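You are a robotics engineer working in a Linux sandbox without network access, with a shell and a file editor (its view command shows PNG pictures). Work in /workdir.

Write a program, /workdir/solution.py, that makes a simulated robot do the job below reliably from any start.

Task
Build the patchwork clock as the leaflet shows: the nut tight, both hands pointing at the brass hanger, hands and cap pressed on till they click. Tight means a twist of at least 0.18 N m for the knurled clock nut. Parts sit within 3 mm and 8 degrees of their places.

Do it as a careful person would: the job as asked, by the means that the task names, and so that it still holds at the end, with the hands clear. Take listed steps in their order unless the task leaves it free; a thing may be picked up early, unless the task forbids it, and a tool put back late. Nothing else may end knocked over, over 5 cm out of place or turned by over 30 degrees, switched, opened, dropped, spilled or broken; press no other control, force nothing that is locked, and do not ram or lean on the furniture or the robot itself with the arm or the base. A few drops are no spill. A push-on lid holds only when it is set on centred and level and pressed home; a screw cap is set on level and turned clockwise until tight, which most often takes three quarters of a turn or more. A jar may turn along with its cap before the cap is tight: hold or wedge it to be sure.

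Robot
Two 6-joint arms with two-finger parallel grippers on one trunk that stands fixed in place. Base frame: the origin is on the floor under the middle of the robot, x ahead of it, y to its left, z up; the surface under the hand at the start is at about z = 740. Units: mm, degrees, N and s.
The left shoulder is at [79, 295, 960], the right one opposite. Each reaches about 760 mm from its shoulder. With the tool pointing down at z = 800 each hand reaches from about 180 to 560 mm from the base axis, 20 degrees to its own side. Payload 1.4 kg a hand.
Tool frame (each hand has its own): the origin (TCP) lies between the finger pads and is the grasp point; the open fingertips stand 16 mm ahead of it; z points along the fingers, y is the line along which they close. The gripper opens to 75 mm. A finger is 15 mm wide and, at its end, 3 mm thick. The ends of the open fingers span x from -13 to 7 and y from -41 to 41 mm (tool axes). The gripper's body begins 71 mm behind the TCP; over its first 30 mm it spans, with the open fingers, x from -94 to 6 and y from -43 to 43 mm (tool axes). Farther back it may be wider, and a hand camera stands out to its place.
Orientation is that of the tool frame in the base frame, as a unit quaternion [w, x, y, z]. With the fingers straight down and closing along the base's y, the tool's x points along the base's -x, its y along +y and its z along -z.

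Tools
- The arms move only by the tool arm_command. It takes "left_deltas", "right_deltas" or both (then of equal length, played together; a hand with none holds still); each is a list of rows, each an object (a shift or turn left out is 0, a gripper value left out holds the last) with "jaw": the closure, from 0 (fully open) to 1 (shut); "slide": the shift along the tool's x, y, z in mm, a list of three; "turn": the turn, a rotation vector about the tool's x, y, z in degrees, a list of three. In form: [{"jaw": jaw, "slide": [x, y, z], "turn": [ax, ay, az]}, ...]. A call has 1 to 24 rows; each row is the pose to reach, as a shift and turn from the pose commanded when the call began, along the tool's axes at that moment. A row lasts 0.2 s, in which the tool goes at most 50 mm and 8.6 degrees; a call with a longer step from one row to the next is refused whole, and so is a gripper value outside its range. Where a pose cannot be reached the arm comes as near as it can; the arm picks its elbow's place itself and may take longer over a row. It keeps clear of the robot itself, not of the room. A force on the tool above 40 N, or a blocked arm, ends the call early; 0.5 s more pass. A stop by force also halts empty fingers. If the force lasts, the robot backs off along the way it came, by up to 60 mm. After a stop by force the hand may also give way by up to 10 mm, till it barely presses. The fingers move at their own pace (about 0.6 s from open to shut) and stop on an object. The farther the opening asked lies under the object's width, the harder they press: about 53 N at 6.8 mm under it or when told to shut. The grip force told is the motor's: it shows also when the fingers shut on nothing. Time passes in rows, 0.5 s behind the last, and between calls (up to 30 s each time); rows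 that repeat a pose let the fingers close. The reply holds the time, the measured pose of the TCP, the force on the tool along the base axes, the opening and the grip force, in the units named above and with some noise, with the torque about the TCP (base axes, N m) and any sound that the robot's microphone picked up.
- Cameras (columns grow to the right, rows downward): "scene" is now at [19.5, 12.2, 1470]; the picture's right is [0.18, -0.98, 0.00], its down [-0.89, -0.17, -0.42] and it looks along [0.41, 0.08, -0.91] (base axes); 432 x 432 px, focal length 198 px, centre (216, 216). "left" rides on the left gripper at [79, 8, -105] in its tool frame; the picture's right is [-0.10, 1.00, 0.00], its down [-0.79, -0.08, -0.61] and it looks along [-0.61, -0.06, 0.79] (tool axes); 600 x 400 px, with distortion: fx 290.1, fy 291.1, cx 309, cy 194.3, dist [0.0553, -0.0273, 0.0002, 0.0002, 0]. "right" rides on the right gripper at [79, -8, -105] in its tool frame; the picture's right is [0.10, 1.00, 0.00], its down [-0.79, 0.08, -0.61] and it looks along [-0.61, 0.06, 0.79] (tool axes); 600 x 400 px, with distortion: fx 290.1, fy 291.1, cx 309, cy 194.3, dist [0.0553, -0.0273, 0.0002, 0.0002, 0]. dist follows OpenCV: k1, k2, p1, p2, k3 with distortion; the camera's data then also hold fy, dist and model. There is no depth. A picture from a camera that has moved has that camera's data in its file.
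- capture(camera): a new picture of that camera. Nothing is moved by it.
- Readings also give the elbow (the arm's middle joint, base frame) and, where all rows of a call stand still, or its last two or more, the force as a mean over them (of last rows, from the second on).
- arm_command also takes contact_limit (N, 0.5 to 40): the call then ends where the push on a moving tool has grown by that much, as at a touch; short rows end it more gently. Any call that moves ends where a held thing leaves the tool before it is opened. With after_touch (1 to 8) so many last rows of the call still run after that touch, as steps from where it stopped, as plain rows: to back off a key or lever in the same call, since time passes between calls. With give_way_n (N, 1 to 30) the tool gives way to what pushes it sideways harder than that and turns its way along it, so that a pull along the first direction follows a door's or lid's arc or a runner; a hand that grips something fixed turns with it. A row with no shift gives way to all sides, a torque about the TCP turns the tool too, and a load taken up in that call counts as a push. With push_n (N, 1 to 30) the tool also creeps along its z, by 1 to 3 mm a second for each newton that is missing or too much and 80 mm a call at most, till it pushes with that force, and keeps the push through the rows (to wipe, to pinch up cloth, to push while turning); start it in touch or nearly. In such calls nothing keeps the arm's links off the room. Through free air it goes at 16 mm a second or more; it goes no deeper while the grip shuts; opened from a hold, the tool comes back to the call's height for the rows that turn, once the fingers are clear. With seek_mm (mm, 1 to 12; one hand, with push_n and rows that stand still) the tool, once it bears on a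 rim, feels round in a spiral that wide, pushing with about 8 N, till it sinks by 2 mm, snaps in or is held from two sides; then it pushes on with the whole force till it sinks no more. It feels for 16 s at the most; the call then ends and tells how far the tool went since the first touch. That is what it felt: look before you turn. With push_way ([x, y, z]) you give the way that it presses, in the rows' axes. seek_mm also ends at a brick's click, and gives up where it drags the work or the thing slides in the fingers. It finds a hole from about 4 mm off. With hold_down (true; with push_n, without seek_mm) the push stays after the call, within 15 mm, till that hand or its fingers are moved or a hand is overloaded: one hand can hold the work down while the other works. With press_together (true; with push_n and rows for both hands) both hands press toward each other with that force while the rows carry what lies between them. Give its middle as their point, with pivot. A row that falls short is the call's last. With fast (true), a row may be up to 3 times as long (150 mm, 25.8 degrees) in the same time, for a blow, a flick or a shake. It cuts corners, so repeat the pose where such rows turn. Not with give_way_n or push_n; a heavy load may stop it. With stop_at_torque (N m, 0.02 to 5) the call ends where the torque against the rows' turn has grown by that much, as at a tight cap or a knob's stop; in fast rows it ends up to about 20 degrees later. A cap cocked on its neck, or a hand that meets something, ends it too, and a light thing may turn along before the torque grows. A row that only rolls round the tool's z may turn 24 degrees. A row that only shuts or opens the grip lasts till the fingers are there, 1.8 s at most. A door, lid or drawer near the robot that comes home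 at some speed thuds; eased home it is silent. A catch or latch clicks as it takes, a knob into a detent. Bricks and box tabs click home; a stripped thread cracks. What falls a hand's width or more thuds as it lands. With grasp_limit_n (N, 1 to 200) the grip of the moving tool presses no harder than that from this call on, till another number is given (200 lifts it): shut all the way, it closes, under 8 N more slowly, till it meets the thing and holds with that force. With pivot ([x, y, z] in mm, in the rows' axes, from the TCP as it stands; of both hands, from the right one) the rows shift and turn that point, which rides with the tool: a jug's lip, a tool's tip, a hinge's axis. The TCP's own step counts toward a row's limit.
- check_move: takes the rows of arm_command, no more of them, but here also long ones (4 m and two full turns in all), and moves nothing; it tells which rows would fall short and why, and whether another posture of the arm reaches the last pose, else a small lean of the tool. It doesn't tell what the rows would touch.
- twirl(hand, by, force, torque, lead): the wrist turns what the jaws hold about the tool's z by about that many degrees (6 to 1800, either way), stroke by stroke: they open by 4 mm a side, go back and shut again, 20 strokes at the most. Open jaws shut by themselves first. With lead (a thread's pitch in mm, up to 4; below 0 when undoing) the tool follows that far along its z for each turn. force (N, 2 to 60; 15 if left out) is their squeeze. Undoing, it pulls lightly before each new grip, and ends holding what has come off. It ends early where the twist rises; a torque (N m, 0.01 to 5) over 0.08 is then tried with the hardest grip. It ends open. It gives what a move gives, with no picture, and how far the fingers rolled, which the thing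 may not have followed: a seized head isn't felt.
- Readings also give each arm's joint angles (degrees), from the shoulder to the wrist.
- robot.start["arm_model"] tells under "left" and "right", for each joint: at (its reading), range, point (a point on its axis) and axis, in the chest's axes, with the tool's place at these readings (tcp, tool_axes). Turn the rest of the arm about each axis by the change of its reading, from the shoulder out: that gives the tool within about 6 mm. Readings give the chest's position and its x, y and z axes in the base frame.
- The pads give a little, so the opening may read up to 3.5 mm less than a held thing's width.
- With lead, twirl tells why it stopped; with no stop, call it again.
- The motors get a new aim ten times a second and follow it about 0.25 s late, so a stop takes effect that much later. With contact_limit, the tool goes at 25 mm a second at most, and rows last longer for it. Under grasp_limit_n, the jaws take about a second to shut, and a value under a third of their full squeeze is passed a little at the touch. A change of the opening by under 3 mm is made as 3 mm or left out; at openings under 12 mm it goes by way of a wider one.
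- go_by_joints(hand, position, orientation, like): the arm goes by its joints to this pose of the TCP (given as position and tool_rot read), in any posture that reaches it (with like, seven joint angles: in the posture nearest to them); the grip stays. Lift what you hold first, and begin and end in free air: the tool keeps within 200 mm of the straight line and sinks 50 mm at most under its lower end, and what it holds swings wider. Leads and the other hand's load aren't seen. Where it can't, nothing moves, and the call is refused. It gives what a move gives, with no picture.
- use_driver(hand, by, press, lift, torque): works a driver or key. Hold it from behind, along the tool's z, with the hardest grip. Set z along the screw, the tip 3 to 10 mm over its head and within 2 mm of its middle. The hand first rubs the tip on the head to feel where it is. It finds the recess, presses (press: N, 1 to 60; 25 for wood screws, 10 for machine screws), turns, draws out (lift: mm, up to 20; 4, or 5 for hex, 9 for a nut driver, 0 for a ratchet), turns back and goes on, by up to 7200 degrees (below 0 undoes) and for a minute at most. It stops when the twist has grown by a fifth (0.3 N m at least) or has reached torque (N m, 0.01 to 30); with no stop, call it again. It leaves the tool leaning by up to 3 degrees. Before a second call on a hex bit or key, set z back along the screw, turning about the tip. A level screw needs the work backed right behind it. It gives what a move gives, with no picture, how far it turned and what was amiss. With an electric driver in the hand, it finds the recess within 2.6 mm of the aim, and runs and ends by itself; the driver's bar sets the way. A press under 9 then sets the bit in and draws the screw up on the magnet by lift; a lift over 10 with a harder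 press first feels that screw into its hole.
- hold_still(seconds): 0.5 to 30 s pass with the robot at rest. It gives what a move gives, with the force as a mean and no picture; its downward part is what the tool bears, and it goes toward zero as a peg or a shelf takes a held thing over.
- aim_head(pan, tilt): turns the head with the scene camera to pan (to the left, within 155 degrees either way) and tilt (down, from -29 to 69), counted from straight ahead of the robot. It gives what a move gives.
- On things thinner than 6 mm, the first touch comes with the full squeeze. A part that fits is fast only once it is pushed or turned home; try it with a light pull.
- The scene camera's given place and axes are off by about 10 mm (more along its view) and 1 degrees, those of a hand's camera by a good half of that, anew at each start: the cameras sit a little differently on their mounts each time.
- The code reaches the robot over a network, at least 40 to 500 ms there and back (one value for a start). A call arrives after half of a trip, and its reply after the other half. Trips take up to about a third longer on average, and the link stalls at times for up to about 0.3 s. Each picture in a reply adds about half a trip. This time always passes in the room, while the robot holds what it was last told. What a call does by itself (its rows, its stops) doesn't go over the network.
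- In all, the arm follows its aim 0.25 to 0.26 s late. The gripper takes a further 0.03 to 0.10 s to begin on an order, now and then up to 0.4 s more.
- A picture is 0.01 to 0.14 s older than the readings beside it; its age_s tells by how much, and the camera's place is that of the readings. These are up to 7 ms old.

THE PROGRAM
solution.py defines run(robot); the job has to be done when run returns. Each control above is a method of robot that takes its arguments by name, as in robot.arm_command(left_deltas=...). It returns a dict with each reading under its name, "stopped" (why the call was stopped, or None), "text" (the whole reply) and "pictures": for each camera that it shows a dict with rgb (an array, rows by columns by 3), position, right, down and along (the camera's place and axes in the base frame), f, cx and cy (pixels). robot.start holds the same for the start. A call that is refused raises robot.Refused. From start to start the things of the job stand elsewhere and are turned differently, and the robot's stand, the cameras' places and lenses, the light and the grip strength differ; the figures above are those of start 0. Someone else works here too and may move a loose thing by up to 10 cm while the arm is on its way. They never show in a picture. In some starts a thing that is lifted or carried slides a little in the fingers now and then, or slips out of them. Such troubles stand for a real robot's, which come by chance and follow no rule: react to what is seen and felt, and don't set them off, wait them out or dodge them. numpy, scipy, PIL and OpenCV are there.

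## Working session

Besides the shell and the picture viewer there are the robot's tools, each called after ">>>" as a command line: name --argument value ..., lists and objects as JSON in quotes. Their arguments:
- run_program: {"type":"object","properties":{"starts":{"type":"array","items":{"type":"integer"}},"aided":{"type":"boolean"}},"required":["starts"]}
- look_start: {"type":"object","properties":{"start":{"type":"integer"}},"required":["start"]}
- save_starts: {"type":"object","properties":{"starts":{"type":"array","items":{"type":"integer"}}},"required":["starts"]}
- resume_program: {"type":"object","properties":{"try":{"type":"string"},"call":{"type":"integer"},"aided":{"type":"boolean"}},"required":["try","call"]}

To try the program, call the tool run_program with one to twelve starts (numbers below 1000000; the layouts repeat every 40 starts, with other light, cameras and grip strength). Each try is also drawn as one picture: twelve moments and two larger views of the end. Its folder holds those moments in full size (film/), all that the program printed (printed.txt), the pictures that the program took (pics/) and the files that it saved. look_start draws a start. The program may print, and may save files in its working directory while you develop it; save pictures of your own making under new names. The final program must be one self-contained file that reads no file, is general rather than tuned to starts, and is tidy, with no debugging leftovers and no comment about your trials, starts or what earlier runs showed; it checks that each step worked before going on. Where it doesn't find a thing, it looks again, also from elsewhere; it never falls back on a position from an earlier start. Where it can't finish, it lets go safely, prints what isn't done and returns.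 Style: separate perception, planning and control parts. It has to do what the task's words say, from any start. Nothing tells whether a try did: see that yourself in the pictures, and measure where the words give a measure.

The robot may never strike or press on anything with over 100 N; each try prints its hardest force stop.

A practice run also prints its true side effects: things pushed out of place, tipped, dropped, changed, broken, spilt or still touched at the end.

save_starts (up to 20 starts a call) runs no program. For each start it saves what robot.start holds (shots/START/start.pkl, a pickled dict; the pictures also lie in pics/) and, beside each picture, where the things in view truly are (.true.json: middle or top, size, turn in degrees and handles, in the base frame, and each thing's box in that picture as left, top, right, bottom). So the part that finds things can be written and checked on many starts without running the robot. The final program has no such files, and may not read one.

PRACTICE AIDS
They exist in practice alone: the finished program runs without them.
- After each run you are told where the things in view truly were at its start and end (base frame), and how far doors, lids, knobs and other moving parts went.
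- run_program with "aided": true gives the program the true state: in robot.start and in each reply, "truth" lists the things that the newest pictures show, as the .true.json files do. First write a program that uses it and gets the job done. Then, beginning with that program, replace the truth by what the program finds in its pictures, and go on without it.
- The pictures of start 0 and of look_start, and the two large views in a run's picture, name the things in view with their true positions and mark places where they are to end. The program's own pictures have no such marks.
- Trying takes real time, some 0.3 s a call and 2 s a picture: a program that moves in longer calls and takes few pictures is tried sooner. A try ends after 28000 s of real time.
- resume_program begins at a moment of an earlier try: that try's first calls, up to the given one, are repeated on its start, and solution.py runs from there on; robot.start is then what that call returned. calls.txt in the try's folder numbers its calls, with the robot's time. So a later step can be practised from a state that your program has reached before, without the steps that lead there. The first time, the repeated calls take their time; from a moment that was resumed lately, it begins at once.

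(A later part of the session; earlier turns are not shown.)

```bash
cd /workdir && sed -n 400,760p src/f_task.py
```

```text
            if offset()[2] + arm.YIELD * push < -0.7 * depth - 0.5:
                return True
            if hold.kind.is_petal:
                self.observe()
            else:
                self.sight_plate(arm.look(), near=True)
            if not -0.5 * depth < offset()[2] < 4:
                return offset()[2] < 0
            if not count:
                hold.correct_height(np.clip(-offset()[2], *corrections))
        return False

    def fit_petal(self, seat, stance):
        """Lands the held petal a little to the side of its neighbours, and feels for its rib from there."""
        hold, arm, scene = self.hold, self.hold.arm, self.scene
        held_seat = scene.level_plate.inverse() @ stance.pose
        slot = np.array([-6.8 if held_seat.tilt > 1 else 3.7, 0, 0])
        depth = RIB_HEIGHT - held_seat(slot)[2]
        mouth, search = held_seat.raised(depth), Search(0.4, 2.0)
        neighbours = [other for _, other in scene.built if flat_distance(other.p, seat.p) < 30]
        aim = target = mouth.shifted(sum((seat.p - other.p) / 20 + 2.5 * seat.R[:, 0] for other in neighbours))
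        self.travel(arm, hold.tool_for((scene.plate @ aim).raised(18)))
        for _ in range(self.LANDINGS):
            self.observe(near=False)
            arm.line(hold.tool_for(scene.plate @ aim.raised(2.5)), 4, free=False)
            arm.sink(hold.pose(slot), scene.plate(mouth(slot))[2] - 4)
            if self.feel_for(search, slot, mouth(slot), depth, 5):
                break
            miss = scene.plate.inverse()(hold.where(slot)) - target(slot)
            if miss[2] > 4:
                aim = aim.shifted(-0.6 * miss * [1, 1, 0])
            else:
                aim, target = (pose.shifted((mouth.p - target.p) / 2) for pose in (aim, target))
            arm.rise(14)
        else:
            raise Trouble(f"the {hold.kind.name} does not go onto its rib")
        self.release(6)
        scene.built.append((hold.kind, seat))
        self.check_seat(arm, hold.kind, seat)

    def aim_at_shaft(self, stance):
        """Brings the held part to just over the tip of the shaft."""
        hold, arm, scene = self.hold, self.hold.arm, self.scene
        turn = scene.level_plate.R.T @ stance.pose.R
        self.travel(arm, hold.tool_for(scene.plate @ Pose(UP * (SHAFT_HEIGHT + 17), turn)))
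        self.observe(near=False)
        for height in (9, 3):
            arm.line(hold.tool_for(scene.plate @ Pose(UP * (SHAFT_HEIGHT + height), turn)), 3, free=height > 5)
            self.observe()

    def thread_on(self):
        """Takes the held part down over each step of the shaft that its hole fits; tells whether it got to the end."""
        kind = self.hold.kind
        clearances = {top: kind.hole - radius for radius, top in SHAFT_STEPS if radius < kind.hole}
        for _ in range(len(clearances) + 2):
            rest = self.lower(centring=self.height_held() > min(clearances) - 1)
            level = min([*clearances, FREE_DROPS[kind]], key=lambda level: abs(level - rest))
            if level not in clearances:
                self.sight_plate(self.hold.arm.look())
                return self.height_held() < level + 3 and flat_distance(self.hold.where.p, self.scene.plate(UP * rest)) < 3.5
            if not self.feel_for(Search(max(clearances[level], 0.35), 1.8), np.zeros(3), UP * level, 3.0, 10):
                break
        return False

    def lower(self, centring):
        """Takes the held part down along the shaft until it rests on something; gives its height over the plate."""
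        hold, plate = self.hold, self.scene.plate
        while True:
            here = plate.inverse()(hold.where.p)
            shift = -6 * UP - centring * here * [1, 1, 0]
            hold.arm.line(hold.arm.tool.shifted(plate.R @ shift), 1.6, free=False)
            if self.height_held() > here[2] - 1.5:
                return self.height_held()

    def fit_on_shaft(self, seat, stance):
        hold, arm, scene, kind = self.hold, self.hold.arm, self.scene, self.hold.kind
        arm.sounds = ""
        for _ in range(self.LANDINGS):
            self.aim_at_shaft(stance)
            if self.thread_on() or arm.heard_click:
                break
            arm.rise(SHAFT_HEIGHT + 12 - self.height_held())
        else:
            raise Trouble(f"the {kind.name} does not go down the shaft")
        for _ in range(3 * kind.is_hand):
            skew = wrap(hold.where.yaw - scene.plate.yaw)
            if abs(skew) < 2 or arm.heard_click:
                break
            arm.twist(hold.pose.p, -skew, 2)
            self.sight_plate(arm.look(), near=True)
        if kind is NUT:
            arm.twist(hold.pose.p, -40, 8)
        elif kind is not MEDALLION and self.push_till_click(arm, hold.pose.p, self.GRIPPED_PUSH):
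            scene.fast.add(kind)
        self.release()
        scene.built.append((kind, seat))
        self.check_seat(arm, kind, seat)

    @staticmethod
    def push_till_click(arm, point, most):
        """Presses a point of the tool down harder and harder, up to so many N; tells whether something clicked."""
        try:
            for force in range(8, most + 1, 5):
                if not arm.heard_click:
                    arm.press(point, -force * UP)
            arm.let_up(point)
        except Stopped:
            arm.get_in_step()
        return arm.heard_click

    def press_on(self, kind):
        """Presses a part that sits on the shaft home with both fingertips."""
        scene = self.scene
        stance = plan_press(scene, self.arms, kind)
        if stance is None:
            raise Trouble(f"the {kind.name} is out of reach")
        arm, start = stance.arm, scene.level_plate.inverse() @ stance.tool
        tips = stance.tool.inverse()(stance.pose(UP * kind.height))
        self.use(arm)
        self.travel(arm, (scene.plate @ start).raised(HOVER), stance.grip.span)
        self.sight_plate(arm.look())
        for height in (22, 8):
            arm.line((scene.plate @ start).raised(height), 3)
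            self.sight_plate(arm.look(), near=True)
            arm.poise(tips, scene.plate(start(tips)), (height - 3, height + 3), 0.8)
        arm.sink(tips, scene.plate(start(tips))[2] - 2)
        arm.sounds = ""
        clicked = self.push_till_click(arm, tips, HARDEST_PUSH)
        arm.rise(HOVER)
        if not clicked:
            raise Trouble(f"the {kind.name} does not click")
        scene.fast.add(kind)
        arm.open(32)
        self.check_seat(arm, kind, SEATS[kind][0])

    def reach_down(self, stance, opening):
        """Takes the open fingers down to a stance at the shaft."""
        arm, scene = stance.arm, self.scene
        on_plate = scene.level_plate.inverse() @ stance.tool
        self.use(arm)
        self.travel(arm, (scene.plate @ on_plate).raised(HOVER + 8), opening)
        self.sight_plate(arm.look())
        arm.line((scene.plate @ on_plate).raised(2), 4)

    def grip_on_shaft(self, stance, force):
        """Centres the open fingers on the shaft and shuts them; gives the gripped thing's middle on the tool."""
        arm, scene = stance.arm, self.scene
        self.sight_plate(arm.look(), near=True)
        place = scene.plate(UP * (stance.pose.p[2] - FACE_HEIGHT))
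        arm.poise(stance.grip.tool.inverse().p, place, (-1.2, 1.0), 2.0)
        arm.squeeze(force)
        if abs(arm.opening - stance.grip.span + 1.2) > 3:
            raise Trouble("the fingers missed their hold at the shaft")
        return arm.tool.inverse()(place) * [1, 0, 1]

    @staticmethod
    def let_go(arm, opening, height=HOVER):
        arm.relax()
        arm.open(opening)
        arm.rise(height)

    def set_hand(self, kind):
        """Turns a hand that sits loosely on the shaft until it points at the hanger."""
        scene, seat = self.scene, SEATS[kind][0]
        found = seat_stances(scene, self.arms, kind, seat @ level_pose(UP, scene.skews[kind]))
        if not found:
            raise Trouble(f"the {kind.name} is out of reach")
        arm = found[0].arm
        self.reach_down(found[0], 32)
        middle = self.grip_on_shaft(found[0], 200)
        arm.twist(middle, -scene.skews[kind], 2)
        self.let_go(arm, 32)
        self.check_seat(arm, kind, seat)

    def snug_up(self, arm, middle):
        """Turns the gripped nut on by a few degrees at a time; tells whether it resists as a tight one does."""
        arm.press(middle, -self.NUT_PRESS * UP)
        for _ in range(5):
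            if arm.kin.margin(arm.q) < 8:
                break
            arm.twist(middle, -7, self.NUT_PRESS)
            if arm.twist_felt > self.NUT_TWIST:
                return arm.opening > 2 * NUT.radius - 4.5
        return False

    def tighten(self):
        """Turns the nut stroke by stroke, pressing the plate onto the table, until it is tight."""
        scene = self.scene
        stance, stroke = plan_strokes(scene, self.arms)
        if stance is None:
            raise Trouble("the nut is out of reach")
        arm, start = stance.arm, stance.tool
        self.reach_down(stance, 40)
        for _ in range(3000 // stroke):
            middle = self.grip_on_shaft(stance, 200)
            arm.press(middle, -self.NUT_PRESS * UP)
            try:
                arm.twist(middle, -stroke, self.NUT_PRESS, stop_at_torque=0.2)
            except Stopped:
                arm.get_in_step()
                if self.snug_up(arm, middle):
                    break
            arm.relax()
            arm.open(40)
            start = start.shifted(scene.plate(UP * NUT_GRIP_HEIGHT) - start(middle))
            arm.twist(middle, (bearing(start.R[:, 1]) - bearing(arm.tool.R[:, 1]) + 60) % 360 - 60, end=start)
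        else:
            raise Trouble("the nut does not go tight")
        scene.fast.add(NUT)
        self.let_go(arm, 40)

    def slide_plate(self, place):
        """Takes the plate by its middle and slides it over the table."""
        scene = self.scene
        stance = plan_slide(scene, self.arms, place)
        if stance is None:
            raise Trouble("the plate is out of reach")
        arm, span = stance.arm, stance.grip.span
        self.reach_down(stance, min(span + 26, FULL_OPENING))
        self.grip_on_shaft(stance, 30)
        held, shift = arm.tool.inverse() @ scene.plate, (place - scene.plate.p) * [1, 1, 0]
        arm.line(arm.tool.shifted(shift * (1 + 5 / np.linalg.norm(shift))), 4, free=False)
        scene.plate = arm.tool @ held
        self.let_go(arm, span + 18, HOVER + 8)
        self.review_plate()

    def height_held(self):
        return (self.scene.plate.inverse() @ self.hold.where).p[2]

    def plan(self, kind, seats):
        """The best next carry that the robot's own body is not in the way of."""
        scene = self.scene
        while True:
            plan = plan_carry(scene, self.arms, [part for part in scene.loose if part.kind is kind], seats)
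            if plan is None:
                self.last_seen = next(part.pose for part in scene.loose if part.kind is kind)
                scene.loose = [part for part in scene.loose if part.kind is not kind]
                raise Trouble(f"the {kind.name} is out of reach")
            self.use(plan.start.arm)
            blocked = [s for s in (plan.start, plan.end) if s.cramp
                       and not s.arm.can_reach([s.hover, s.tool.raised(18), s.tool.shifted([-4, 0, -3])], s.grip.opening)]
            if not blocked:
                return plan
            scene.blocked += blocked

    def carry(self, kind):
        """Takes a part of this kind to its seat, or to a place from which that can be done."""
        if self.scene.missing(kind):
            self.search(kind)
            if not self.scene.free_seats(kind):
                return
        self.carry_out(self.plan(kind, self.scene.free_seats(kind)))

    def carry_out(self, plan):
        self.haven = plan.start.pose if plan.seat else plan.end.pose
        self.scene.setbacks.append(plan.start)
        self.pick(plan.part, plan.start)
        self.scene.setbacks[-1] = plan.end
        if plan.seat is None:
            self.set_down(plan.end.pose, blindly=not plan.part.on_table or plan.end.pose.tilt > 1)
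        elif plan.part.kind.is_petal:
            self.fit_petal(plan.seat, plan.end)
        else:
            self.fit_on_shaft(plan.seat, plan.end)
        self.scene.setbacks.pop()

    def make_room(self):
        """Does one thing toward a better place for the plate, if it needs one; tells whether it did."""
        scene = self.scene
        place, in_the_way = plan_shift(scene, self.arms)
        if place is None:
            return False
        for part in in_the_way:
            plan = plan_righting(scene, part, pick_stances(scene, self.arms, part), [place])
            if plan:
                self.carry_out(plan)
                return True
        self.slide_plate(place)
        return True

    def free_hands(self):
        """Backs both hands out of whatever they were doing; a part still held goes back onto the table."""
        for arm in self.arms:
            if not arm.in_step:
                arm.get_in_step()
            hold = self.hold if self.hold and self.hold.arm is arm else None
            if hold and not hold.is_empty:
                arm.rise(max(FACE_HEIGHT + SHAFT_HEIGHT + 8 - hold.where.p[2], 10) if not hold.kind.is_petal else 15)
                self.set_down(self.haven, blindly=True)
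            elif hold:
                self.last_seen, self.hold = hold.where, None
            if arm.tool(FINGERTIP)[2] < FACE_HEIGHT + SHAFT_HEIGHT + 10:
                if arm.opening < FULL_OPENING - 5:
                    arm.open(arm.opening + 6)
                arm.rise(HOVER)

    def work_on(self, kind, turn):
        """Does the next thing toward finishing a step. A hand can't be turned once it has clicked home."""
        if self.scene.free_seats(kind):
            if not self.make_room():
                self.carry(kind)
        elif kind is NUT:
            self.tighten()
        elif abs(self.scene.skews.get(kind, 0)) > min(3.5 + 0.5 * turn, self.HAND_SKEW - 1):
            self.set_hand(kind)
        else:
            self.press_on(kind)

    def build(self):
        """Works on the first unfinished step until all are done, sorting things out after each setback."""
        scene, turns, in_doubt = self.scene, dict.fromkeys(KINDS, 0), False
        while scene.unfinished():
            kind = scene.unfinished()[0]
            turns[kind] += 1
            if turns[kind] > self.TURNS * kind.count:
                raise Trouble(f"there is no headway with the {kind.name}")
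            try:
                if in_doubt:
                    self.free_hands()
                    self.review_plate()
                    in_doubt = False
                if scene.unfinished()[:1] == [kind]:
                    self.work_on(kind, turns[kind])
                in_doubt = kind.is_petal and MEDALLION in scene.unfinished()[:1]
            except Trouble as trouble:
                print(f"{trouble}; trying again")
                in_doubt = in_doubt or not isinstance(trouble, Moved)

    def report(self):
        left = [f"fitting the {kind.name}" for kind in self.scene.unfinished()]
        left += [f"pointing the {kind.name}" for kind, skew in self.scene.skews.items() if abs(skew) > self.HAND_SKEW]
        return "not done: " + ", ".join(left) if left else "the clock is built"

    def withdraw(self):
        """Leaves both hands empty and clear of the work."""
        for _ in range(3):
            try:
                self.free_hands()
                for arm in self.arms:
                    self.park(arm)
                return
            except Trouble as trouble:
                print(trouble)


def run(robot):
    builder = Builder(robot)
    try:
        builder.take_stock()
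        builder.build()
    except Trouble as trouble:
        print(f"stopping: {trouble}")
    builder.withdraw()
    print(builder.report())
```

```bash
cd /workdir && sed -n 1,330p src/c_perception.py
```

```text
# ======================================================================== perception

# colour: hue, hue tolerance, least saturation, least and greatest value, all relative to the bare table
COLOURS = {"red": (0, 10, 0.36, 0.10, 9), "yellow": (51, 12, 0.42, 0.25, 9), "green": (116, 32, 0.26, 0.05, 9),
           "blue": (221, 20, 0.20, 0.10, 9), "purple": (269, 22, 0.22, 0.10, 9), "pink": (336, 14, 0.13, 0.15, 9),
           "brass": (35, 12, 0.55, 0.08, 1.2), "orange": (19, 10, 0.45, 0.08, 9), "wood": (39, 17, 0.14, 0.35, 9),
           "cream": (48, 28, 0.045, 0.80, 9)}


def ramp(x, middle, width):
    return np.clip((x - middle) / width + 0.5, 0, 1)


def sample(image, uv):
    uv = np.asarray(uv, np.float32)
    return cv2.remap(image, uv[..., 0], uv[..., 1], cv2.INTER_LINEAR, borderMode=cv2.BORDER_REPLICATE)


def fill_hulls(outlines, shape):
    out = np.zeros(shape, np.uint8)
    for uv in outlines:
        cv2.fillConvexPoly(out, cv2.convexHull(np.round(np.clip(uv, -3000, 3000) * 8).astype(np.int32)), 1, shift=3)
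    return out


def table_colour(rgb, guess=None):
    """The colour of the bare table: the commonest light grey in the picture."""
    pixels = rgb[:260:4, ::4].reshape(-1, 3).astype(float) + 1
    white = np.ones(3) if guess is None else guess / guess.mean()
    for tolerance in ((0.22, 0.10, 0.05) if guess is None else (0.07,)):
        balanced = pixels / white
        grey = pixels[(np.ptp(balanced, axis=1) < tolerance * balanced.max(1)) & (balanced.min(1) > 75)]
        if len(grey) < 150:
            return np.full(3, 190.0) if guess is None else guess
        colour = np.median(grey, axis=0)
        white = colour / colour.mean()
    return colour


class View:
    """A hand camera's picture, with the joint readings and the poses of the tool and the camera."""

    def __init__(self, picture, reading, tool, mount, opening, white):
        self.fx, self.fy = picture["f"], picture.get("fy", picture["f"])
        self.cx, self.cy = picture["cx"], picture["cy"]
        self.dist = np.array(picture.get("dist", np.zeros(5)), float)
        self.picture, self.raw = picture, picture["rgb"]
        self.size = np.array(self.raw.shape[1::-1])
        self.reading, self.opening = reading, opening
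        level = table_colour(self.raw, white).mean() / white.mean()
        self.rgb = (self.raw / (white * level)).astype(np.float32)
        self.hsv = cv2.cvtColor(cv2.GaussianBlur(self.rgb, (0, 0), 0.6), cv2.COLOR_RGB2HSV)
        self.place(tool, mount)

    def place(self, tool, mount):
        self.tool, self.camera = tool, tool @ mount
        pixels = np.stack(np.meshgrid(*(np.arange(1.5, size, 4) for size in self.size)), -1)
        spots = [self.on_plane(pixels, min(height, self.camera.p[2])) for height in PLATFORM_HEIGHTS]
        beyond = np.min([np.maximum(s[:, 0] - PLATFORM_FRONT, abs(s[:, 1]) - PLATFORM_END) for s in spots], axis=0)
        beyond = cv2.resize(beyond.reshape(len(pixels), -1), self.raw.shape[1::-1])
        patches = cv2.connectedComponents(((self.likeness("black") > 0.5) & (beyond < 18)).astype(np.uint8))[1]
        joined = np.isin(patches, patches[beyond < -10]) & (patches > 0)
        self.platform = (beyond < -10) | (cv2.dilate(joined.astype(np.uint8), np.ones((5, 5))) > 0)

    def local(self, points):
        return (np.asarray(points, float) - self.camera.p) @ self.camera.R

    def lens(self, X):
        """Pixels of points given in the camera's axes."""
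        depth = np.maximum(X[..., 2], 5.0)
        x, y = X[..., 0] / depth, X[..., 1] / depth
        r2 = np.minimum(x * x + y * y, 2.2)
        k1, k2, p1, p2, k3 = self.dist
        gain = 1 + r2 * (k1 + r2 * (k2 + r2 * k3))
        return np.stack([self.fx * (x * gain + 2 * p1 * x * y + p2 * (r2 + 2 * x * x)) + self.cx,
                         self.fy * (y * gain + p1 * (r2 + 2 * y * y) + 2 * p2 * x * y) + self.cy], -1)

    def project(self, points):
        return self.lens(self.local(points))

    def rays(self, uv):
        matrix = np.array([[self.fx, 0, self.cx], [0, self.fy, self.cy], [0, 0, 1]])
        flat = cv2.undistortPoints(np.asarray(uv, float).reshape(-1, 1, 2), matrix, self.dist).reshape(-1, 2)
        return np.c_[flat, np.ones(len(flat))] @ self.camera.R.T

    def on_plane(self, uv, height):
        """Where the rays of these pixels meet a level plane; far away for rays that miss it."""
        rays = self.rays(uv)
        return self.camera.p + rays * ((height - self.camera.p[2]) / np.minimum(rays[:, 2:], -0.02))

    def inside(self, uv, border=4):
        return np.all((uv > border) & (uv < self.size - 1 - border), axis=-1)

    def mask(self, solids, grow=0):
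        """The pixels that convex solids, given in the room's frame, cover."""
        out = fill_hulls([self.project(solid) for solid in solids], self.raw.shape[:2])
        if grow:
            out = cv2.dilate(out, cv2.getStructuringElement(cv2.MORPH_ELLIPSE, (2 * grow + 1,) * 2))
        return out > 0

    def hidden(self, solids=(), grow=3):
        """The pixels behind the robot's platform, the gripper or the given solids."""
        return self.platform | self.mask([self.tool(s) for s in gripper_solids(self.opening)] + list(solids), grow)

    def covered(self, mask, uv):
        ij = np.clip(np.round(uv).astype(int), 0, self.size - 1)
        return mask[ij[..., 1], ij[..., 0]]

    def likeness(self, colour):
        """For each pixel, from 0 to 1, how much it looks like this colour."""
        hue, saturation, value = np.moveaxis(self.hsv, 2, 0)
        if colour in ("black", "blacker than shade"):
            light = ramp(value, 0.48, 0.3) if colour == "black" else ramp(np.log(value + 0.02), -1.2, 2.0)
            return (1 - light) * (1 - ramp(saturation * value, 0.13, 0.08))
        if colour == "dark":
            around = cv2.blur(cv2.morphologyEx(value, cv2.MORPH_CLOSE, np.ones((35, 35))), (15, 15))
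            return 1 - ramp(value / (around + 0.01), 0.62, 0.6)
        centre, tolerance, least, darkest, lightest = COLOURS[colour]
        like = ramp(tolerance - abs(wrap(hue - centre)), 0, 0.6 * tolerance) * ramp(saturation, least, 0.7 * least)
        like *= ramp(value, darkest, 0.1) * (1 - ramp(value, lightest, 0.2))
        if colour == "cream":
            like *= 1 - ramp(saturation, 0.25, 0.06)
        return like


def outline_samples(view, solid, pose, spacing):
    """Points along a convex solid's outline in the picture: in its own frame, as pixels, and outward normals."""
    X = view.local(pose(solid))
    flat = X[:, :2] / np.maximum(X[:, 2:], 5.0) * view.fx
    corners = cv2.convexHull(flat.astype(np.float32), returnPoints=False, clockwise=False).ravel()
    ring = np.r_[corners, corners[0]]
    run = np.r_[0, np.cumsum(np.linalg.norm(np.diff(flat[ring], axis=0), axis=1))]
    at = np.linspace(0, run[-1], int(np.clip(run[-1] / spacing, 8, 250)), endpoint=False) + 0.3
    edge = np.clip(np.searchsorted(run, at) - 1, 0, len(corners) - 1)
    along = solid[ring[edge + 1]] - solid[ring[edge]]
    points = solid[ring[edge]] + along * ((at - run[edge]) / (np.diff(run)[edge] + 1e-9))[:, None]
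    uv = view.project(pose(points))
    tangent = view.project(pose(points + 0.01 * along)) - uv
    tangent /= np.linalg.norm(tangent, axis=1, keepdims=True) + 1e-12
    return points, uv, np.c_[tangent[:, 1], -tangent[:, 0]]


def find_edges(view, likeness, uv, normals, reach):
    """How far along each normal the likeness ends (pixels), and whether it clearly does; with none, any edge will do."""
    step = 0.25
    offsets = np.arange(-reach - 2, reach + 2 + step, step)
    path = uv[:, None] + normals[:, None] * offsets[None, :, None]
    colour = sample(view.rgb, path)
    slope = np.linalg.norm(colour[:, 11:-5] - colour[:, 5:-11], axis=2)
    if likeness is None:
        fall = worth = np.ones_like(slope)
    else:
        like = sample(likeness, path)
        fall = like[:, :-16] - like[:, 16:]
        worth = np.maximum(fall, 0) * (1.1 - like[:, 16:]) ** 2
    offsets = offsets[8:-8]
    best = (worth * slope * (1 - 0.3 * abs(offsets) / reach)).argmax(1)
    rows = np.arange(len(uv))
    peak = slope[rows, best]
    weight = np.maximum(slope - 0.6 * peak[:, None], 0) * (abs(offsets - offsets[best][:, None]) < 1.3)
    shift = (weight * offsets).sum(1) / (weight.sum(1) + 1e-9)
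    return shift, (fall[rows, best] > 0.24) & (peak > 0.04) & (best > 0) & (best < len(offsets) - 1)


class Feature:
    """A convex solid whose outline shows against a different colour, unless the given pixels hide it."""

    def __init__(self, solid, likeness, hidden, spacing=2.5):
        self.solid, self.likeness, self.hidden, self.spacing = solid, likeness, hidden, spacing


class Fit:
    """A fitted pose, the share of the visible outline that agrees with it, and how firmly it is fixed."""

    def __init__(self, pose, agreement=0.0, points=0, visible=0.0, information=None):
        self.pose, self.agreement, self.points, self.visible = pose, agreement, points, visible
        self.information = np.zeros((6, 6)) if information is None else information


def match_outlines(view, features_at, pose, reach):
    """Model points, the edge pixels found for them, their normals, and the counts in view and in all."""
    found, in_view, total = [], 0, 0
    for feature in features_at(pose):
        points, uv, normals = outline_samples(view, feature.solid, pose, feature.spacing)
        total += len(uv)
        keep = view.inside(uv) & ~view.covered(feature.hidden, uv)
        if not keep.any():
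            continue
        points, uv, normals = points[keep], uv[keep], normals[keep]
        in_view += len(uv)
        shift, clear = find_edges(view, feature.likeness, uv, normals, reach)
        edges = uv + normals * shift[:, None]
        clear &= ~view.covered(feature.hidden, edges)
        found.append(np.c_[points, edges, normals][clear])
    found = np.vstack(found) if found else np.zeros((0, 7))
    return found[:, :3], found[:, 3:5], found[:, 5:], in_view, total


def fit_outlines(view, features_at, start, spread, reaches=(6, 3, 2), axes=np.eye(3)):
    """Refines a pose until the features' outlines lie on the picture's edges.

    spread: how far it may lie from the start, as three shifts (mm) and three turns (degrees) along the axes.
    """
    pixel_noise = 0.7
    both = np.kron(np.eye(2), axes)
    stiffness = both @ np.diag(1 / np.square(spread)) @ both.T
    pose, fit = start, Fit(start)
    for reach in reaches:
        points, edges, normals, in_view, total = match_outlines(view, features_at, pose, reach)
        if len(points) < 6:
            return Fit(pose, visible=in_view / max(total, 1))

        def misfit(trial):
            return ((view.project(trial(points)) - edges) * normals).sum(1)

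        for scale in (reach / 2, reach / 3, reach / 4):
            error = misfit(pose)
            J = np.column_stack([(misfit(pose.nudged(0.02 * axis)) - error) / 0.02 for axis in np.eye(6)])
            weight = 1 / (1 + (error / scale) ** 2) / pixel_noise ** 2
            information = J.T @ (J * weight[:, None])
            pull = J.T @ (weight * error) + stiffness @ start.step_to(pose)
            pose = pose.nudged(-np.linalg.solve(information + stiffness, pull))
        agreeing = int((abs(misfit(pose)) < 0.9).sum())
        fit = Fit(pose, agreeing / in_view, agreeing, in_view / total, information)
    return fit


def part_features(view, kind, hidden):
    """A function that lists the outlines of a part at a given pose."""
    if kind is MEDALLION:
        foot, face = (cylinder(kind.radius, height, height, 36) for height in (0, kind.height))
        hole = Feature(cylinder(kind.hole, kind.height, kind.height, 16), view.likeness("dark"), hidden, 1.2)
        return lambda pose: [hole, Feature(face, None, hidden, 3.5),
                             Feature(foot, None, hidden | view.mask([pose(face)], 2), 3.5)]
    like = view.likeness("blacker than shade" if kind.is_hand else kind.colour)

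    def features_at(pose):
        if len(kind.solids) == 1:
            return [Feature(kind.solids[0], like, hidden, 2.5 if kind.is_petal else 1.5)]
        hub, blade = kind.solids
        return [Feature(hub, like, hidden | view.mask([pose(blade)], 2), 1.2),
                Feature(blade, like, hidden | view.mask([pose(hub)], 2))]
    return features_at


def fit_part(view, kind, start, spread, behind=(), reaches=(6, 3, 2), axes=np.eye(3)):
    """Fits a part near a given pose; behind: solids that may hide some of it."""
    return fit_outlines(view, part_features(view, kind, view.hidden(behind, 2)), start, spread, reaches, axes)


def apparent_shift(view, solid, pose, other):
    """How far apart (mm, across the line of sight) a solid's corners show in two poses."""
    pixels = np.sqrt(np.square(view.project(pose(solid)) - view.project(other(solid))).sum(1).mean())
    return float(pixels * view.local(pose.p)[2] / view.fx)


def seated_pose(view, kind, pose, behind):
    """A part's pose if the picture shows it in the given one, a hand perhaps a little turned; else None."""
    starts = [pose @ level_pose([0, 0, 0], yaw) for yaw in (range(-24, 25, 6) if kind.is_hand else [0])]
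    fit = max((fit_part(view, kind, start, [1.5, 1.5, 1.5, 3, 3, 3], behind, (8, 4, 2)) for start in starts),
              key=lambda fit: fit.points * fit.agreement)
    if kind.is_petal:                                   # its pattern may have drawn the outline away
        close = fit_part(view, kind, pose, [0.3, 0.3, 0.3, 0.5, 0.5, 0.5], behind, (2, 2))
        fit = close if close.agreement > 0.6 * fit.agreement else fit
    seen = Pose(fit.pose.p, pose.R) if kind.is_hand else fit.pose
    return fit.pose if fit.agreement > 0.45 and apparent_shift(view, kind.solids[0], pose, seen) < 2.6 else None


def fit_plate(view, start, spread, built=(), others=(), reaches=(6, 3, 2)):
    """Fits the plate by its rim, hanger, bare ribs and seated petals.

    built: the kinds and seats of the parts on it; others: solids in the room that may hide some of it.
    """
    petals = [(kind, seat) for kind, seat in built if kind.is_petal]
    petals.sort(key=lambda petal: np.linalg.norm(start(petal[1].p) - view.camera.p))
    middle = SHAFT + [solid for kind, seat in built if not kind.is_petal for solid in kind.at(seat)]
    like = {colour: view.likeness(colour) for colour in {"wood", "dark", "brass"} | {k.colour for k, _ in petals}}

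    def features_at(pose):
        hidden = view.hidden([pose(solid) for solid in middle] + list(others))
        features = []
        for kind, seat in petals:
            features.append(Feature(seat(PETAL_BODY), like[kind.colour], hidden, 5))
            hidden = hidden | view.mask([pose(seat(PETAL_BODY))], 2)
        return features + [Feature(rib, like["dark"], hidden) for rib in RIBS] + [
            Feature(PLATE_DISC, like["wood"], hidden | view.mask([pose(HANGER)], 3), 5),
            Feature(HANGER, like["brass"], hidden | view.mask([pose(PLATE_DISC)], 3), 4)]
    return fit_outlines(view, features_at, start, spread, reaches)


def refit_plate(view, level, built, others=()):
    """Fits a plate that may have been nudged since it was last seen in this level pose."""
    fits = []
    for shift in ([0, 0, 0], [12, 0, 0], [-12, 0, 0], [0, 12, 0], [0, -12, 0]):
        fits.append(fit_plate(view, level.shifted(shift), [5, 5, 4, 0.5, 0.5, 1.5], built, others, (24, 12, 6, 3, 2)))
        if fits[-1].agreement > 0.6:
            break
    return max(fits, key=lambda fit: fit.agreement)


def find_plate(view, around, reach, built=()):
    """Looks for the plate within reach of a point: a coloured disc on the bare table, then its turn."""
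    cell, hidden = 4.0, view.hidden()
    steps = np.arange(-reach - 120, reach + 121, cell)
    grid = np.stack(np.meshgrid(around[0] + steps, around[1] + steps, [FACE_HEIGHT], indexing="ij"), -1)[:, :, 0]

    def evidence(image, points):
        uv = view.project(points)
        seen = view.inside(uv) & ~view.covered(hidden, uv)
        return (2 * sample(image, uv.reshape(-1, uv.shape[-2], 2)).reshape(seen.shape) - 1) * seen

    radius = np.hypot(*np.meshgrid(*[np.arange(-120, 121, cell)] * 2))
    pattern = ((radius > 35) & (radius < 90)) - 1.3 * ((radius > 101) & (radius < 120))
    scores = cv2.matchTemplate(evidence(ramp(view.hsv[..., 1], 0.14, 0.08), grid).astype(np.float32),
                               pattern.astype(np.float32), cv2.TM_CCORR) / abs(pattern).sum()
    marks = [("brass", np.array([[x, y, -2] for x in (103, 110, 117) for y in (-7, 7)]))]
    for rib, seat in zip(RIBS, PETAL_SEATS):
        seated = [kind.colour for kind, place in built if place is seat]
        marks.append((seated[0], seat([[0, 0, 11], [15, 0, 11]])) if seated
                     else ("dark", seat([[-1, 0, 4], [9, 0, 4]])))
    like = {colour: cv2.GaussianBlur(view.likeness(colour), (0, 0), 1.5) for colour, _ in marks}
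    shifts = np.array([[x, y, 0] for x in range(-9, 10, 3) for y in range(-9, 10, 3)])
    turns = np.array([rot_z(yaw) for yaw in range(0, 360, 3)])
    best = None
    for _ in range(3):
        row, column = np.unravel_index(scores.argmax(), scores.shape)
        if scores[row, column] < 0.25:
            break
        scores[max(row - 15, 0):row + 15, max(column - 15, 0):column + 15] = -1
```

```bash
cd /workdir && sed -n 330,640p src/c_perception.py
```

```text
        scores[max(row - 15, 0):row + 15, max(column - 15, 0):column + 15] = -1
        middles = grid[row + 30, column + 30] + shifts
        votes = sum(evidence(like[colour], middles[:, None, None] + points @ turns.transpose(0, 2, 1)).sum(2)
                    for colour, points in marks)
        shift, turn = np.unravel_index(votes.argmax(), votes.shape)
        fit = fit_plate(view, Pose(middles[shift], turns[turn]), [20, 20, 20, 5, 5, 5], built, (), (8, 5, 3, 2))
        if fit.agreement > 0.55 and fit.visible > 0.3 and (best is None or fit.points > best.points):
            best = fit
    return best


def hanger_votes(view, plate):
    """For each of the twelve hours of a plate's pose, how much brass shows beyond the rim."""
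    points = np.array([[x, y, -2] for x in (104, 109, 114, 119) for y in (-7, 7)])
    uv = view.project(plate(np.array([points @ seat.R.T for seat in PETAL_SEATS])))
    seen = view.inside(uv) & ~view.covered(view.hidden([plate(PLATE_DISC)]), uv)
    return ((2 * sample(view.likeness("brass"), uv) - 1) * seen).mean(1)


def nearest_hour(plate, yaw):
    """A plate's pose, turned by whole hours to point as nearly as it can in a given direction."""
    return plate @ level_pose([0, 0, 0], 30 * round(wrap(yaw - plate.yaw) / 30))


def plate_in_views(views, expected, built):
    """The plate near its expected pose, turned as the hanger shows or else as expected; None if it is not there."""
    fits = [(view, fit) for view in views for fit in [find_plate(view, expected.p, 130, built)] if fit]
    if not fits:
        return None
    plate = nearest_hour(max(fits, key=lambda sighting: sighting[1].points)[1].pose, expected.yaw)
    votes = sum(hanger_votes(view, nearest_hour(fit.pose, plate.yaw)) for view, fit in fits) + 0.5 * np.eye(12)[0]
    return plate @ Pose(R=PETAL_SEATS[votes.argmax()].R)


def fit_fingers(views, nominal):
    """The camera's pose on the tool, from where the two fingers show in its pictures."""
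    a, b = FINGER_EDGES[:-1], FINGER_EDGES[1:]
    counts = np.array([5, 5, 16, 4, 4, 8, 5, 8])
    points = np.vstack([np.linspace(p, q, 2 * n + 1)[1::2] for p, q, n in zip(a, b, counts)])
    along = np.repeat(b - a, counts, axis=0)
    blacks = [view.likeness("black") for view in views]

    def outline(view, mount):
        to_camera = mount.inverse()
        uv, ahead = (np.vstack([view.lens(to_camera(f)) for f in finger_points(p, view.opening)])
                     for p in (points, points + 0.01 * along))
        tangent = (ahead - uv) / np.linalg.norm(ahead - uv, axis=1, keepdims=True)
        return uv, np.c_[tangent[:, 1], -tangent[:, 0]] * np.repeat([1, -1], len(points))[:, None]

    def contrast(mount):
        total = 0.0
        for view, black in zip(views, soft):
            uv, normals = outline(view, mount)
            total += (sample(black, (uv - 3 * normals)[None]) - sample(black, (uv + 3 * normals)[None])).sum()
        return total

    soft = [cv2.GaussianBlur(black, (0, 0), 2.5) for black in blacks]
    grid = np.arange(-15, 16, 3.0)
    mount = max((nominal.shifted([x, y, z]) for x in grid for y in grid for z in grid), key=contrast)
    spread = np.array([6, 6, 6, 0.5, 0.5, 0.5])
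    for reach in (7, 3, 2):
        matches = []
        for view, black in zip(views, blacks):
            uv, normals = outline(view, mount)
            shift, clear = find_edges(view, black, uv, normals, reach)
            matches.append((uv + normals * shift[:, None], normals * clear[:, None]))

        def misfit(x):
            trial = nominal.nudged(x[:6])
            errors = [((outline(view, trial)[0] - edges) * normals).sum(1) + x[6] * normals.any(1)
                      for view, (edges, normals) in zip(views, matches)]
            return np.r_[np.concatenate(errors), 0.5 * x[:6] / spread, x[6]]
        found = least_squares(misfit, np.r_[nominal.step_to(mount), 0], loss="cauchy", f_scale=reach / 5)
        mount = nominal.nudged(found.x[:6])
    return mount


def blobs(mask, least):
    """The pixels (column, row) of each connected patch of at least so many."""
    count, labels, stats, _ = cv2.connectedComponentsWithStats(mask.astype(np.uint8))
    for label in range(1, count):
        left, top, width, height, area = stats[label]
        if area >= least:
            yield np.argwhere(labels[top:top + height, left:left + width] == label)[:, ::-1] + [left, top]


def patch_pose(view, kind, pixels, height):
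    """The level pose in which a part lying at this height best explains a patch of pixels."""
    spots = view.on_plane(pixels, height + (1.5 if kind.colour == "black" else kind.height / 2))[:, :2]
    middle = spots.mean(0)
    if kind.is_round:
        return [level_pose([*middle, height], 0)]
    axis = np.linalg.eigh(np.cov((spots - middle).T))[1][:, 1]
    if kind.is_petal:
        return [level_pose([*(middle - 3.8 * rot_z(yaw)[:2, 0]), height], yaw)
                for yaw in bearing(axis) + np.array([0, 180, 30, 210, -30, 150])]
    poses = []
    for way in (axis, -axis):
        end = ((spots - middle) @ way).min()
        poses.append(level_pose([*(middle + way * (end + 10)), height], bearing(way)))
    return poses


class Patch:
    """Connected pixels of one colour, cut out of a picture together with their surroundings."""

    BORDER = 40

    def __init__(self, view, pixels, hidden):
        self.view, self.middle, self.area = view, pixels.mean(0), len(pixels)
        self.corner = np.maximum(pixels.min(0) - self.BORDER, 0)
        (left, top), (right, bottom) = self.corner, pixels.max(0) + self.BORDER
        self.open = ~hidden[top:bottom, left:right]
        self.mask = np.zeros_like(self.open)
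        self.mask[pixels[:, 1] - top, pixels[:, 0] - left] = True

    def overlap(self, solids):
        """Intersection over union of the patch and the outline of some solids."""
        model = fill_hulls([self.view.project(solid) - self.corner for solid in solids], self.mask.shape) > 0
        model &= self.open
        return np.count_nonzero(model & self.mask) / np.count_nonzero(model | self.mask)

    def share_of(self, kind, spot):
        """The patch's size over that of a part lying level at a spot."""
        return self.area / max(self.view.mask(kind.at(Pose(spot - UP * kind.height / 2))).sum(), 1)


def colour_mask(view, kind):
    """The pixels of a part's colour, with the white stripes and dots of a petal's pattern filled in."""
    mask = (view.likeness(kind.colour) > 0.5).astype(np.uint8)
    width = int(np.clip(7 * view.fx / (view.camera.p[2] - TABLE_HEIGHT), 5, 17)) | 1 if kind.is_petal else 1
    return cv2.morphologyEx(mask, cv2.MORPH_CLOSE, np.ones((width, width))) > 0


def find_parts(view, kind, height, wanted, behind=()):
    """Every fit of this kind of part lying level at the given height, at places that wanted(point) accepts."""
    hidden = view.hidden(behind)
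    if kind is MEDALLION:
        candidates = (view.hsv[..., 2] < 0.75 * cv2.blur(view.hsv[..., 2], (15, 15))) & ~hidden
    else:
        candidates = colour_mask(view, kind) & ~hidden
    features_at = part_features(view, kind, hidden)
    fits = []
    for pixels in blobs(candidates, 4 if kind is MEDALLION else 12):
        spot = view.on_plane(pixels.mean(0), height + kind.height)[0]
        if not wanted(spot):
            continue
        if kind is MEDALLION:
            start = level_pose(spot - UP * kind.height, 0)
            hole = view.mask([start(cylinder(kind.hole, kind.height, kind.height))]).sum()
            if not 0.25 * hole < len(pixels) < 2.0 * hole:
                continue
        else:
            patch = Patch(view, pixels, hidden)
            if not 0.3 < patch.share_of(kind, spot) < 2.5:
                continue
            start = max(patch_pose(view, kind, pixels, height), key=lambda pose: patch.overlap(kind.at(pose)))
        spread = [10, 10, kind.depth_spread, 0.3, 0.3, 0.1 if kind.is_round else 30]
        fit = fit_outlines(view, features_at, start, spread, (8, 4, 2, 2) if kind.is_petal else (5, 3, 2))
        if kind is not MEDALLION and patch.overlap(kind.at(fit.pose)) < 0.5:
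            continue
        if fit.agreement > (0.7 if kind is MEDALLION else 0.45) and fit.visible > 0.45 and abs(fit.pose.p[2] - height) < 8:
            fits.append(fit)
    return fits


def crossing(patches):
    """The point nearest to the rays through some patches, and by how far it misses the farthest."""
    rays = [patch.view.rays(patch.middle)[0] for patch in patches]
    across = np.array([np.eye(3) - np.outer(ray, ray) / (ray @ ray) for ray in rays])
    origins = np.array([patch.view.camera.p for patch in patches])
    point = np.linalg.solve(across.sum(0) + 1e-6 * np.eye(3), np.einsum("nij,nj->i", across, origins))
    return point, np.linalg.norm(np.einsum("nij,nj->ni", across, point - origins), axis=1).max()


def fit_patches(kind, patches, point):
    """The pose, at any tilt, in which a part near a point best explains its patches, and how well it does."""
    def score(pose):
        solids = kind.at(pose)
        sunk = max(TABLE_HEIGHT - 2 - min(solid[:, 2].min() for solid in solids), 0)
        return np.mean([patch.overlap(solids) for patch in patches]) - 0.01 * sunk - 0.0003 * pose.tilt

    def improved(pose):
        for size in (4.0, 2.0, 1.0, 0.5):
            steps = np.vstack([np.eye(6), -np.eye(6)]) * [size, size, size, 3 * size, 3 * size, 3 * size]
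            for _ in range(10):
                trial = max([pose] + [pose.nudged(step) for step in steps], key=score)
                if trial is pose:
                    break
                pose = trial
        return pose

    tilts = [np.eye(3)] + [from_rotvec(tilt * rot_z(way)[:, 0]) for tilt in (20, 40, 60, 85) for way in range(0, 360, 45)]
    turns = [tilt @ rot_z(yaw) for tilt in tilts for yaw in range(0, 360, 360 if kind.is_round else 20)]
    starts = sorted((Pose(point - R @ kind.middle, R) for R in turns), key=score)
    views = [patch.view for patch in patches]
    fits = [fit_in_views(views, kind, improved(start)) for start in starts[-8:]]
    return max((((agreement + score(pose)) / 2, pose) for agreement, pose in fits), key=lambda fit: fit[0])


def fit_in_views(views, kind, pose):
    """Refines a pose by the part's outlines in several pictures; also gives how well they agree with it."""
    camera_noise = np.diag(np.square([1.5, 1.5, 1.5, 1, 1, 1]))
    for spread in ([5, 5, 5, 12, 12, 12], [3, 3, 3, 6, 6, 6]):
        fits = [fit_part(view, kind, pose, spread, (), (6, 4, 2)) for view in views]
        fits = [fit for fit in fits if fit.visible > 0.5]
        weights = [fit.agreement ** 4 * np.linalg.inv(np.linalg.inv(fit.information + 1e-4 * np.eye(6)) + camera_noise)
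                   for fit in fits]
        pull = sum((weight @ pose.step_to(fit.pose) for weight, fit in zip(weights, fits)), np.zeros(6))
        pose = pose.nudged(np.linalg.solve(sum(weights) + 0.002 * np.eye(6), pull))
    return sum(fit.agreement for fit in fits) / (len(fits) + 0.3), pose


def shows_slot(view, kind, pose):
    """From 1 to -1: whether the picture shows the dark slot in the underside of a petal, where it should."""
    facing = pose.R[:, 2] @ (pose.p - view.camera.p) / np.linalg.norm(pose.p - view.camera.p)
    uv = view.project(pose([[[x, y, 0] for x in range(-3, 12, 2)] for y in np.arange(-8, 8.1, 1)]))
    if not kind.is_petal or facing < 0.3 or not view.inside(uv).all() or view.covered(view.hidden(), uv).any():
        return 0.0
    across = np.percentile(sample(view.hsv[..., 2], uv), 70, axis=1)
    return float(2 * ramp(1 - across[4:-4].min() / min(across[:4].max(), across[-4:].max()), 0.33, 0.2) - 1)


def right_side_up(views, kind, pose, likely_up):
    """A pose or its overturned twin: as a petal's slot tells, or else the one that is nearer to what is likely."""
    twin = kind.overturned(pose)
    votes = sum(shows_slot(view, kind, pose) - shows_slot(view, kind, twin) for view in views)
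    return pose if votes + 0.5 * pose.R[:, 2] @ likely_up > 0 else twin


def find_strays(views, kind, known):
    """Poses, the likeliest first, of parts that lie anyhow, from pictures of one place taken from several sides.

    known: the solids of things that look alike but are accounted for.
    """
    patches = []
    for view in views:
        hidden = view.hidden(known)
        patches.append([Patch(view, pixels, hidden) for pixels in blobs(colour_mask(view, kind) & ~hidden, 12)])
    found, tried = [], []
    for these, those in itertools.combinations(patches, 2):
        for pair in itertools.product(these, those):
            point, miss = crossing(pair)
            if (miss > 6 or not TABLE_HEIGHT - 8 < point[2] < FACE_HEIGHT + 60
                    or any(np.linalg.norm(point - other) < 12 for other in tried)
                    or not all(0.25 < patch.share_of(kind, point) < 2.2 for patch in pair)):
                continue
            tried.append(point)
            nearest = [min(some, key=lambda p: np.linalg.norm(p.view.project(point) - p.middle))
                       for some in patches if some]
            found.append(fit_patches(kind, [p for p in nearest if p in pair or crossing([*pair, p])[1] < 9], point))
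    poses = []
    for score, pose in sorted(found, key=lambda f: -f[0]):
        if score > 0.55 and all(np.linalg.norm(pose(kind.middle) - other(kind.middle)) > 12 for other in poses):
            poses.append(pose)
    return poses


def gather_sightings(views, kinds, plate, behind):
    """Kinds and poses of the parts that the pictures show on the table, the surest first."""
    groups = []
    for view in views:
        def wanted(point):
            return (np.linalg.norm(point - view.camera.p) < 620 and point[0] < 850 and abs(point[1]) < 720
                    and flat_distance(point, plate.p) > PLATE_RADIUS - 10)
        for kind in kinds:
            for fit in find_parts(view, kind, TABLE_HEIGHT, wanted, behind):
                weight = (fit.agreement * fit.visible) ** 2 * 300 / np.linalg.norm(fit.pose.p - view.camera.p)
                group = next((g for g in groups if g[0] is kind and flat_distance(g[1][0][1].p, fit.pose.p) < 18), None)
                if group is None:
                    groups.append((kind, [(weight, fit.pose)]))
                else:
                    group[1].append((weight, fit.pose))
    groups.sort(key=lambda group: -sum(weight for weight, _ in group[1]))
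    best = [(kind, max(seen, key=lambda s: s[0])[1]) for kind, seen in groups]
    return [(kind, level_pose([*pose.p[:2], TABLE_HEIGHT], pose.yaw)) for kind, pose in best]


def calibrate(arms, sightings):
    """Each arm's kinematics and the plate's pose, from (arm, view, fit) sightings of the level plate.

    Also gives the sightings that agree with these; the others date from before or after the plate was moved.
    """
    def terms_of(arm, view, fit):
        lever = np.eye(6)
        lever[:3, 3:] = np.radians(np.cross(np.eye(3), fit.pose.p - view.camera.p).T)
        arm_noise = np.diag(np.square([0.6, 0.6, 0.6, 0.12, 0.12, 0.12]))
        noise = np.linalg.inv(fit.information + 1e-3 * np.eye(6)) * 4 + lever @ arm_noise @ lever.T
        return arm, view.reading, view.tool.inverse() @ fit.pose, np.linalg.inv(np.linalg.cholesky(noise))

    def models(x):
        return [Kinematics(arm.side, Kinematics.USUAL_OFFSETS + Kinematics.OFFSET_SPREADS * deviations)
                for arm, deviations in zip(arms, x[3:].reshape(-1, 6))]

    def misses(x, terms):
        level, kin = level_pose([x[0], x[1], FACE_HEIGHT], x[2]), dict(zip(arms, models(x)))
        return [level.step_to(kin[arm].forward(reading + kin[arm].offsets) @ seen) for arm, reading, seen, _ in terms]

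    def misfit(x):
        return np.concatenate([term[3] @ miss for term, miss in zip(terms, misses(x, terms))] + [x[3:]])

    x = np.zeros(3 + 6 * len(arms))
    while sightings:
        terms = [terms_of(*sighting) for sighting in sightings]
        x[:3] = np.r_[np.median([fit.pose.p[:2] for _, _, fit in sightings], axis=0), sightings[0][2].pose.yaw]
        x = least_squares(misfit, x, loss="soft_l1", f_scale=2).x
        off = np.linalg.norm(np.array(misses(x, terms))[:, :2], axis=1)
        if off.max() < 7:
            break
        sightings = [sighting for sighting, miss in zip(sightings, off) if miss < max(7, 0.8 * off.max())]
    return models(x), level_pose([x[0], x[1], FACE_HEIGHT], x[2]), sightings
```

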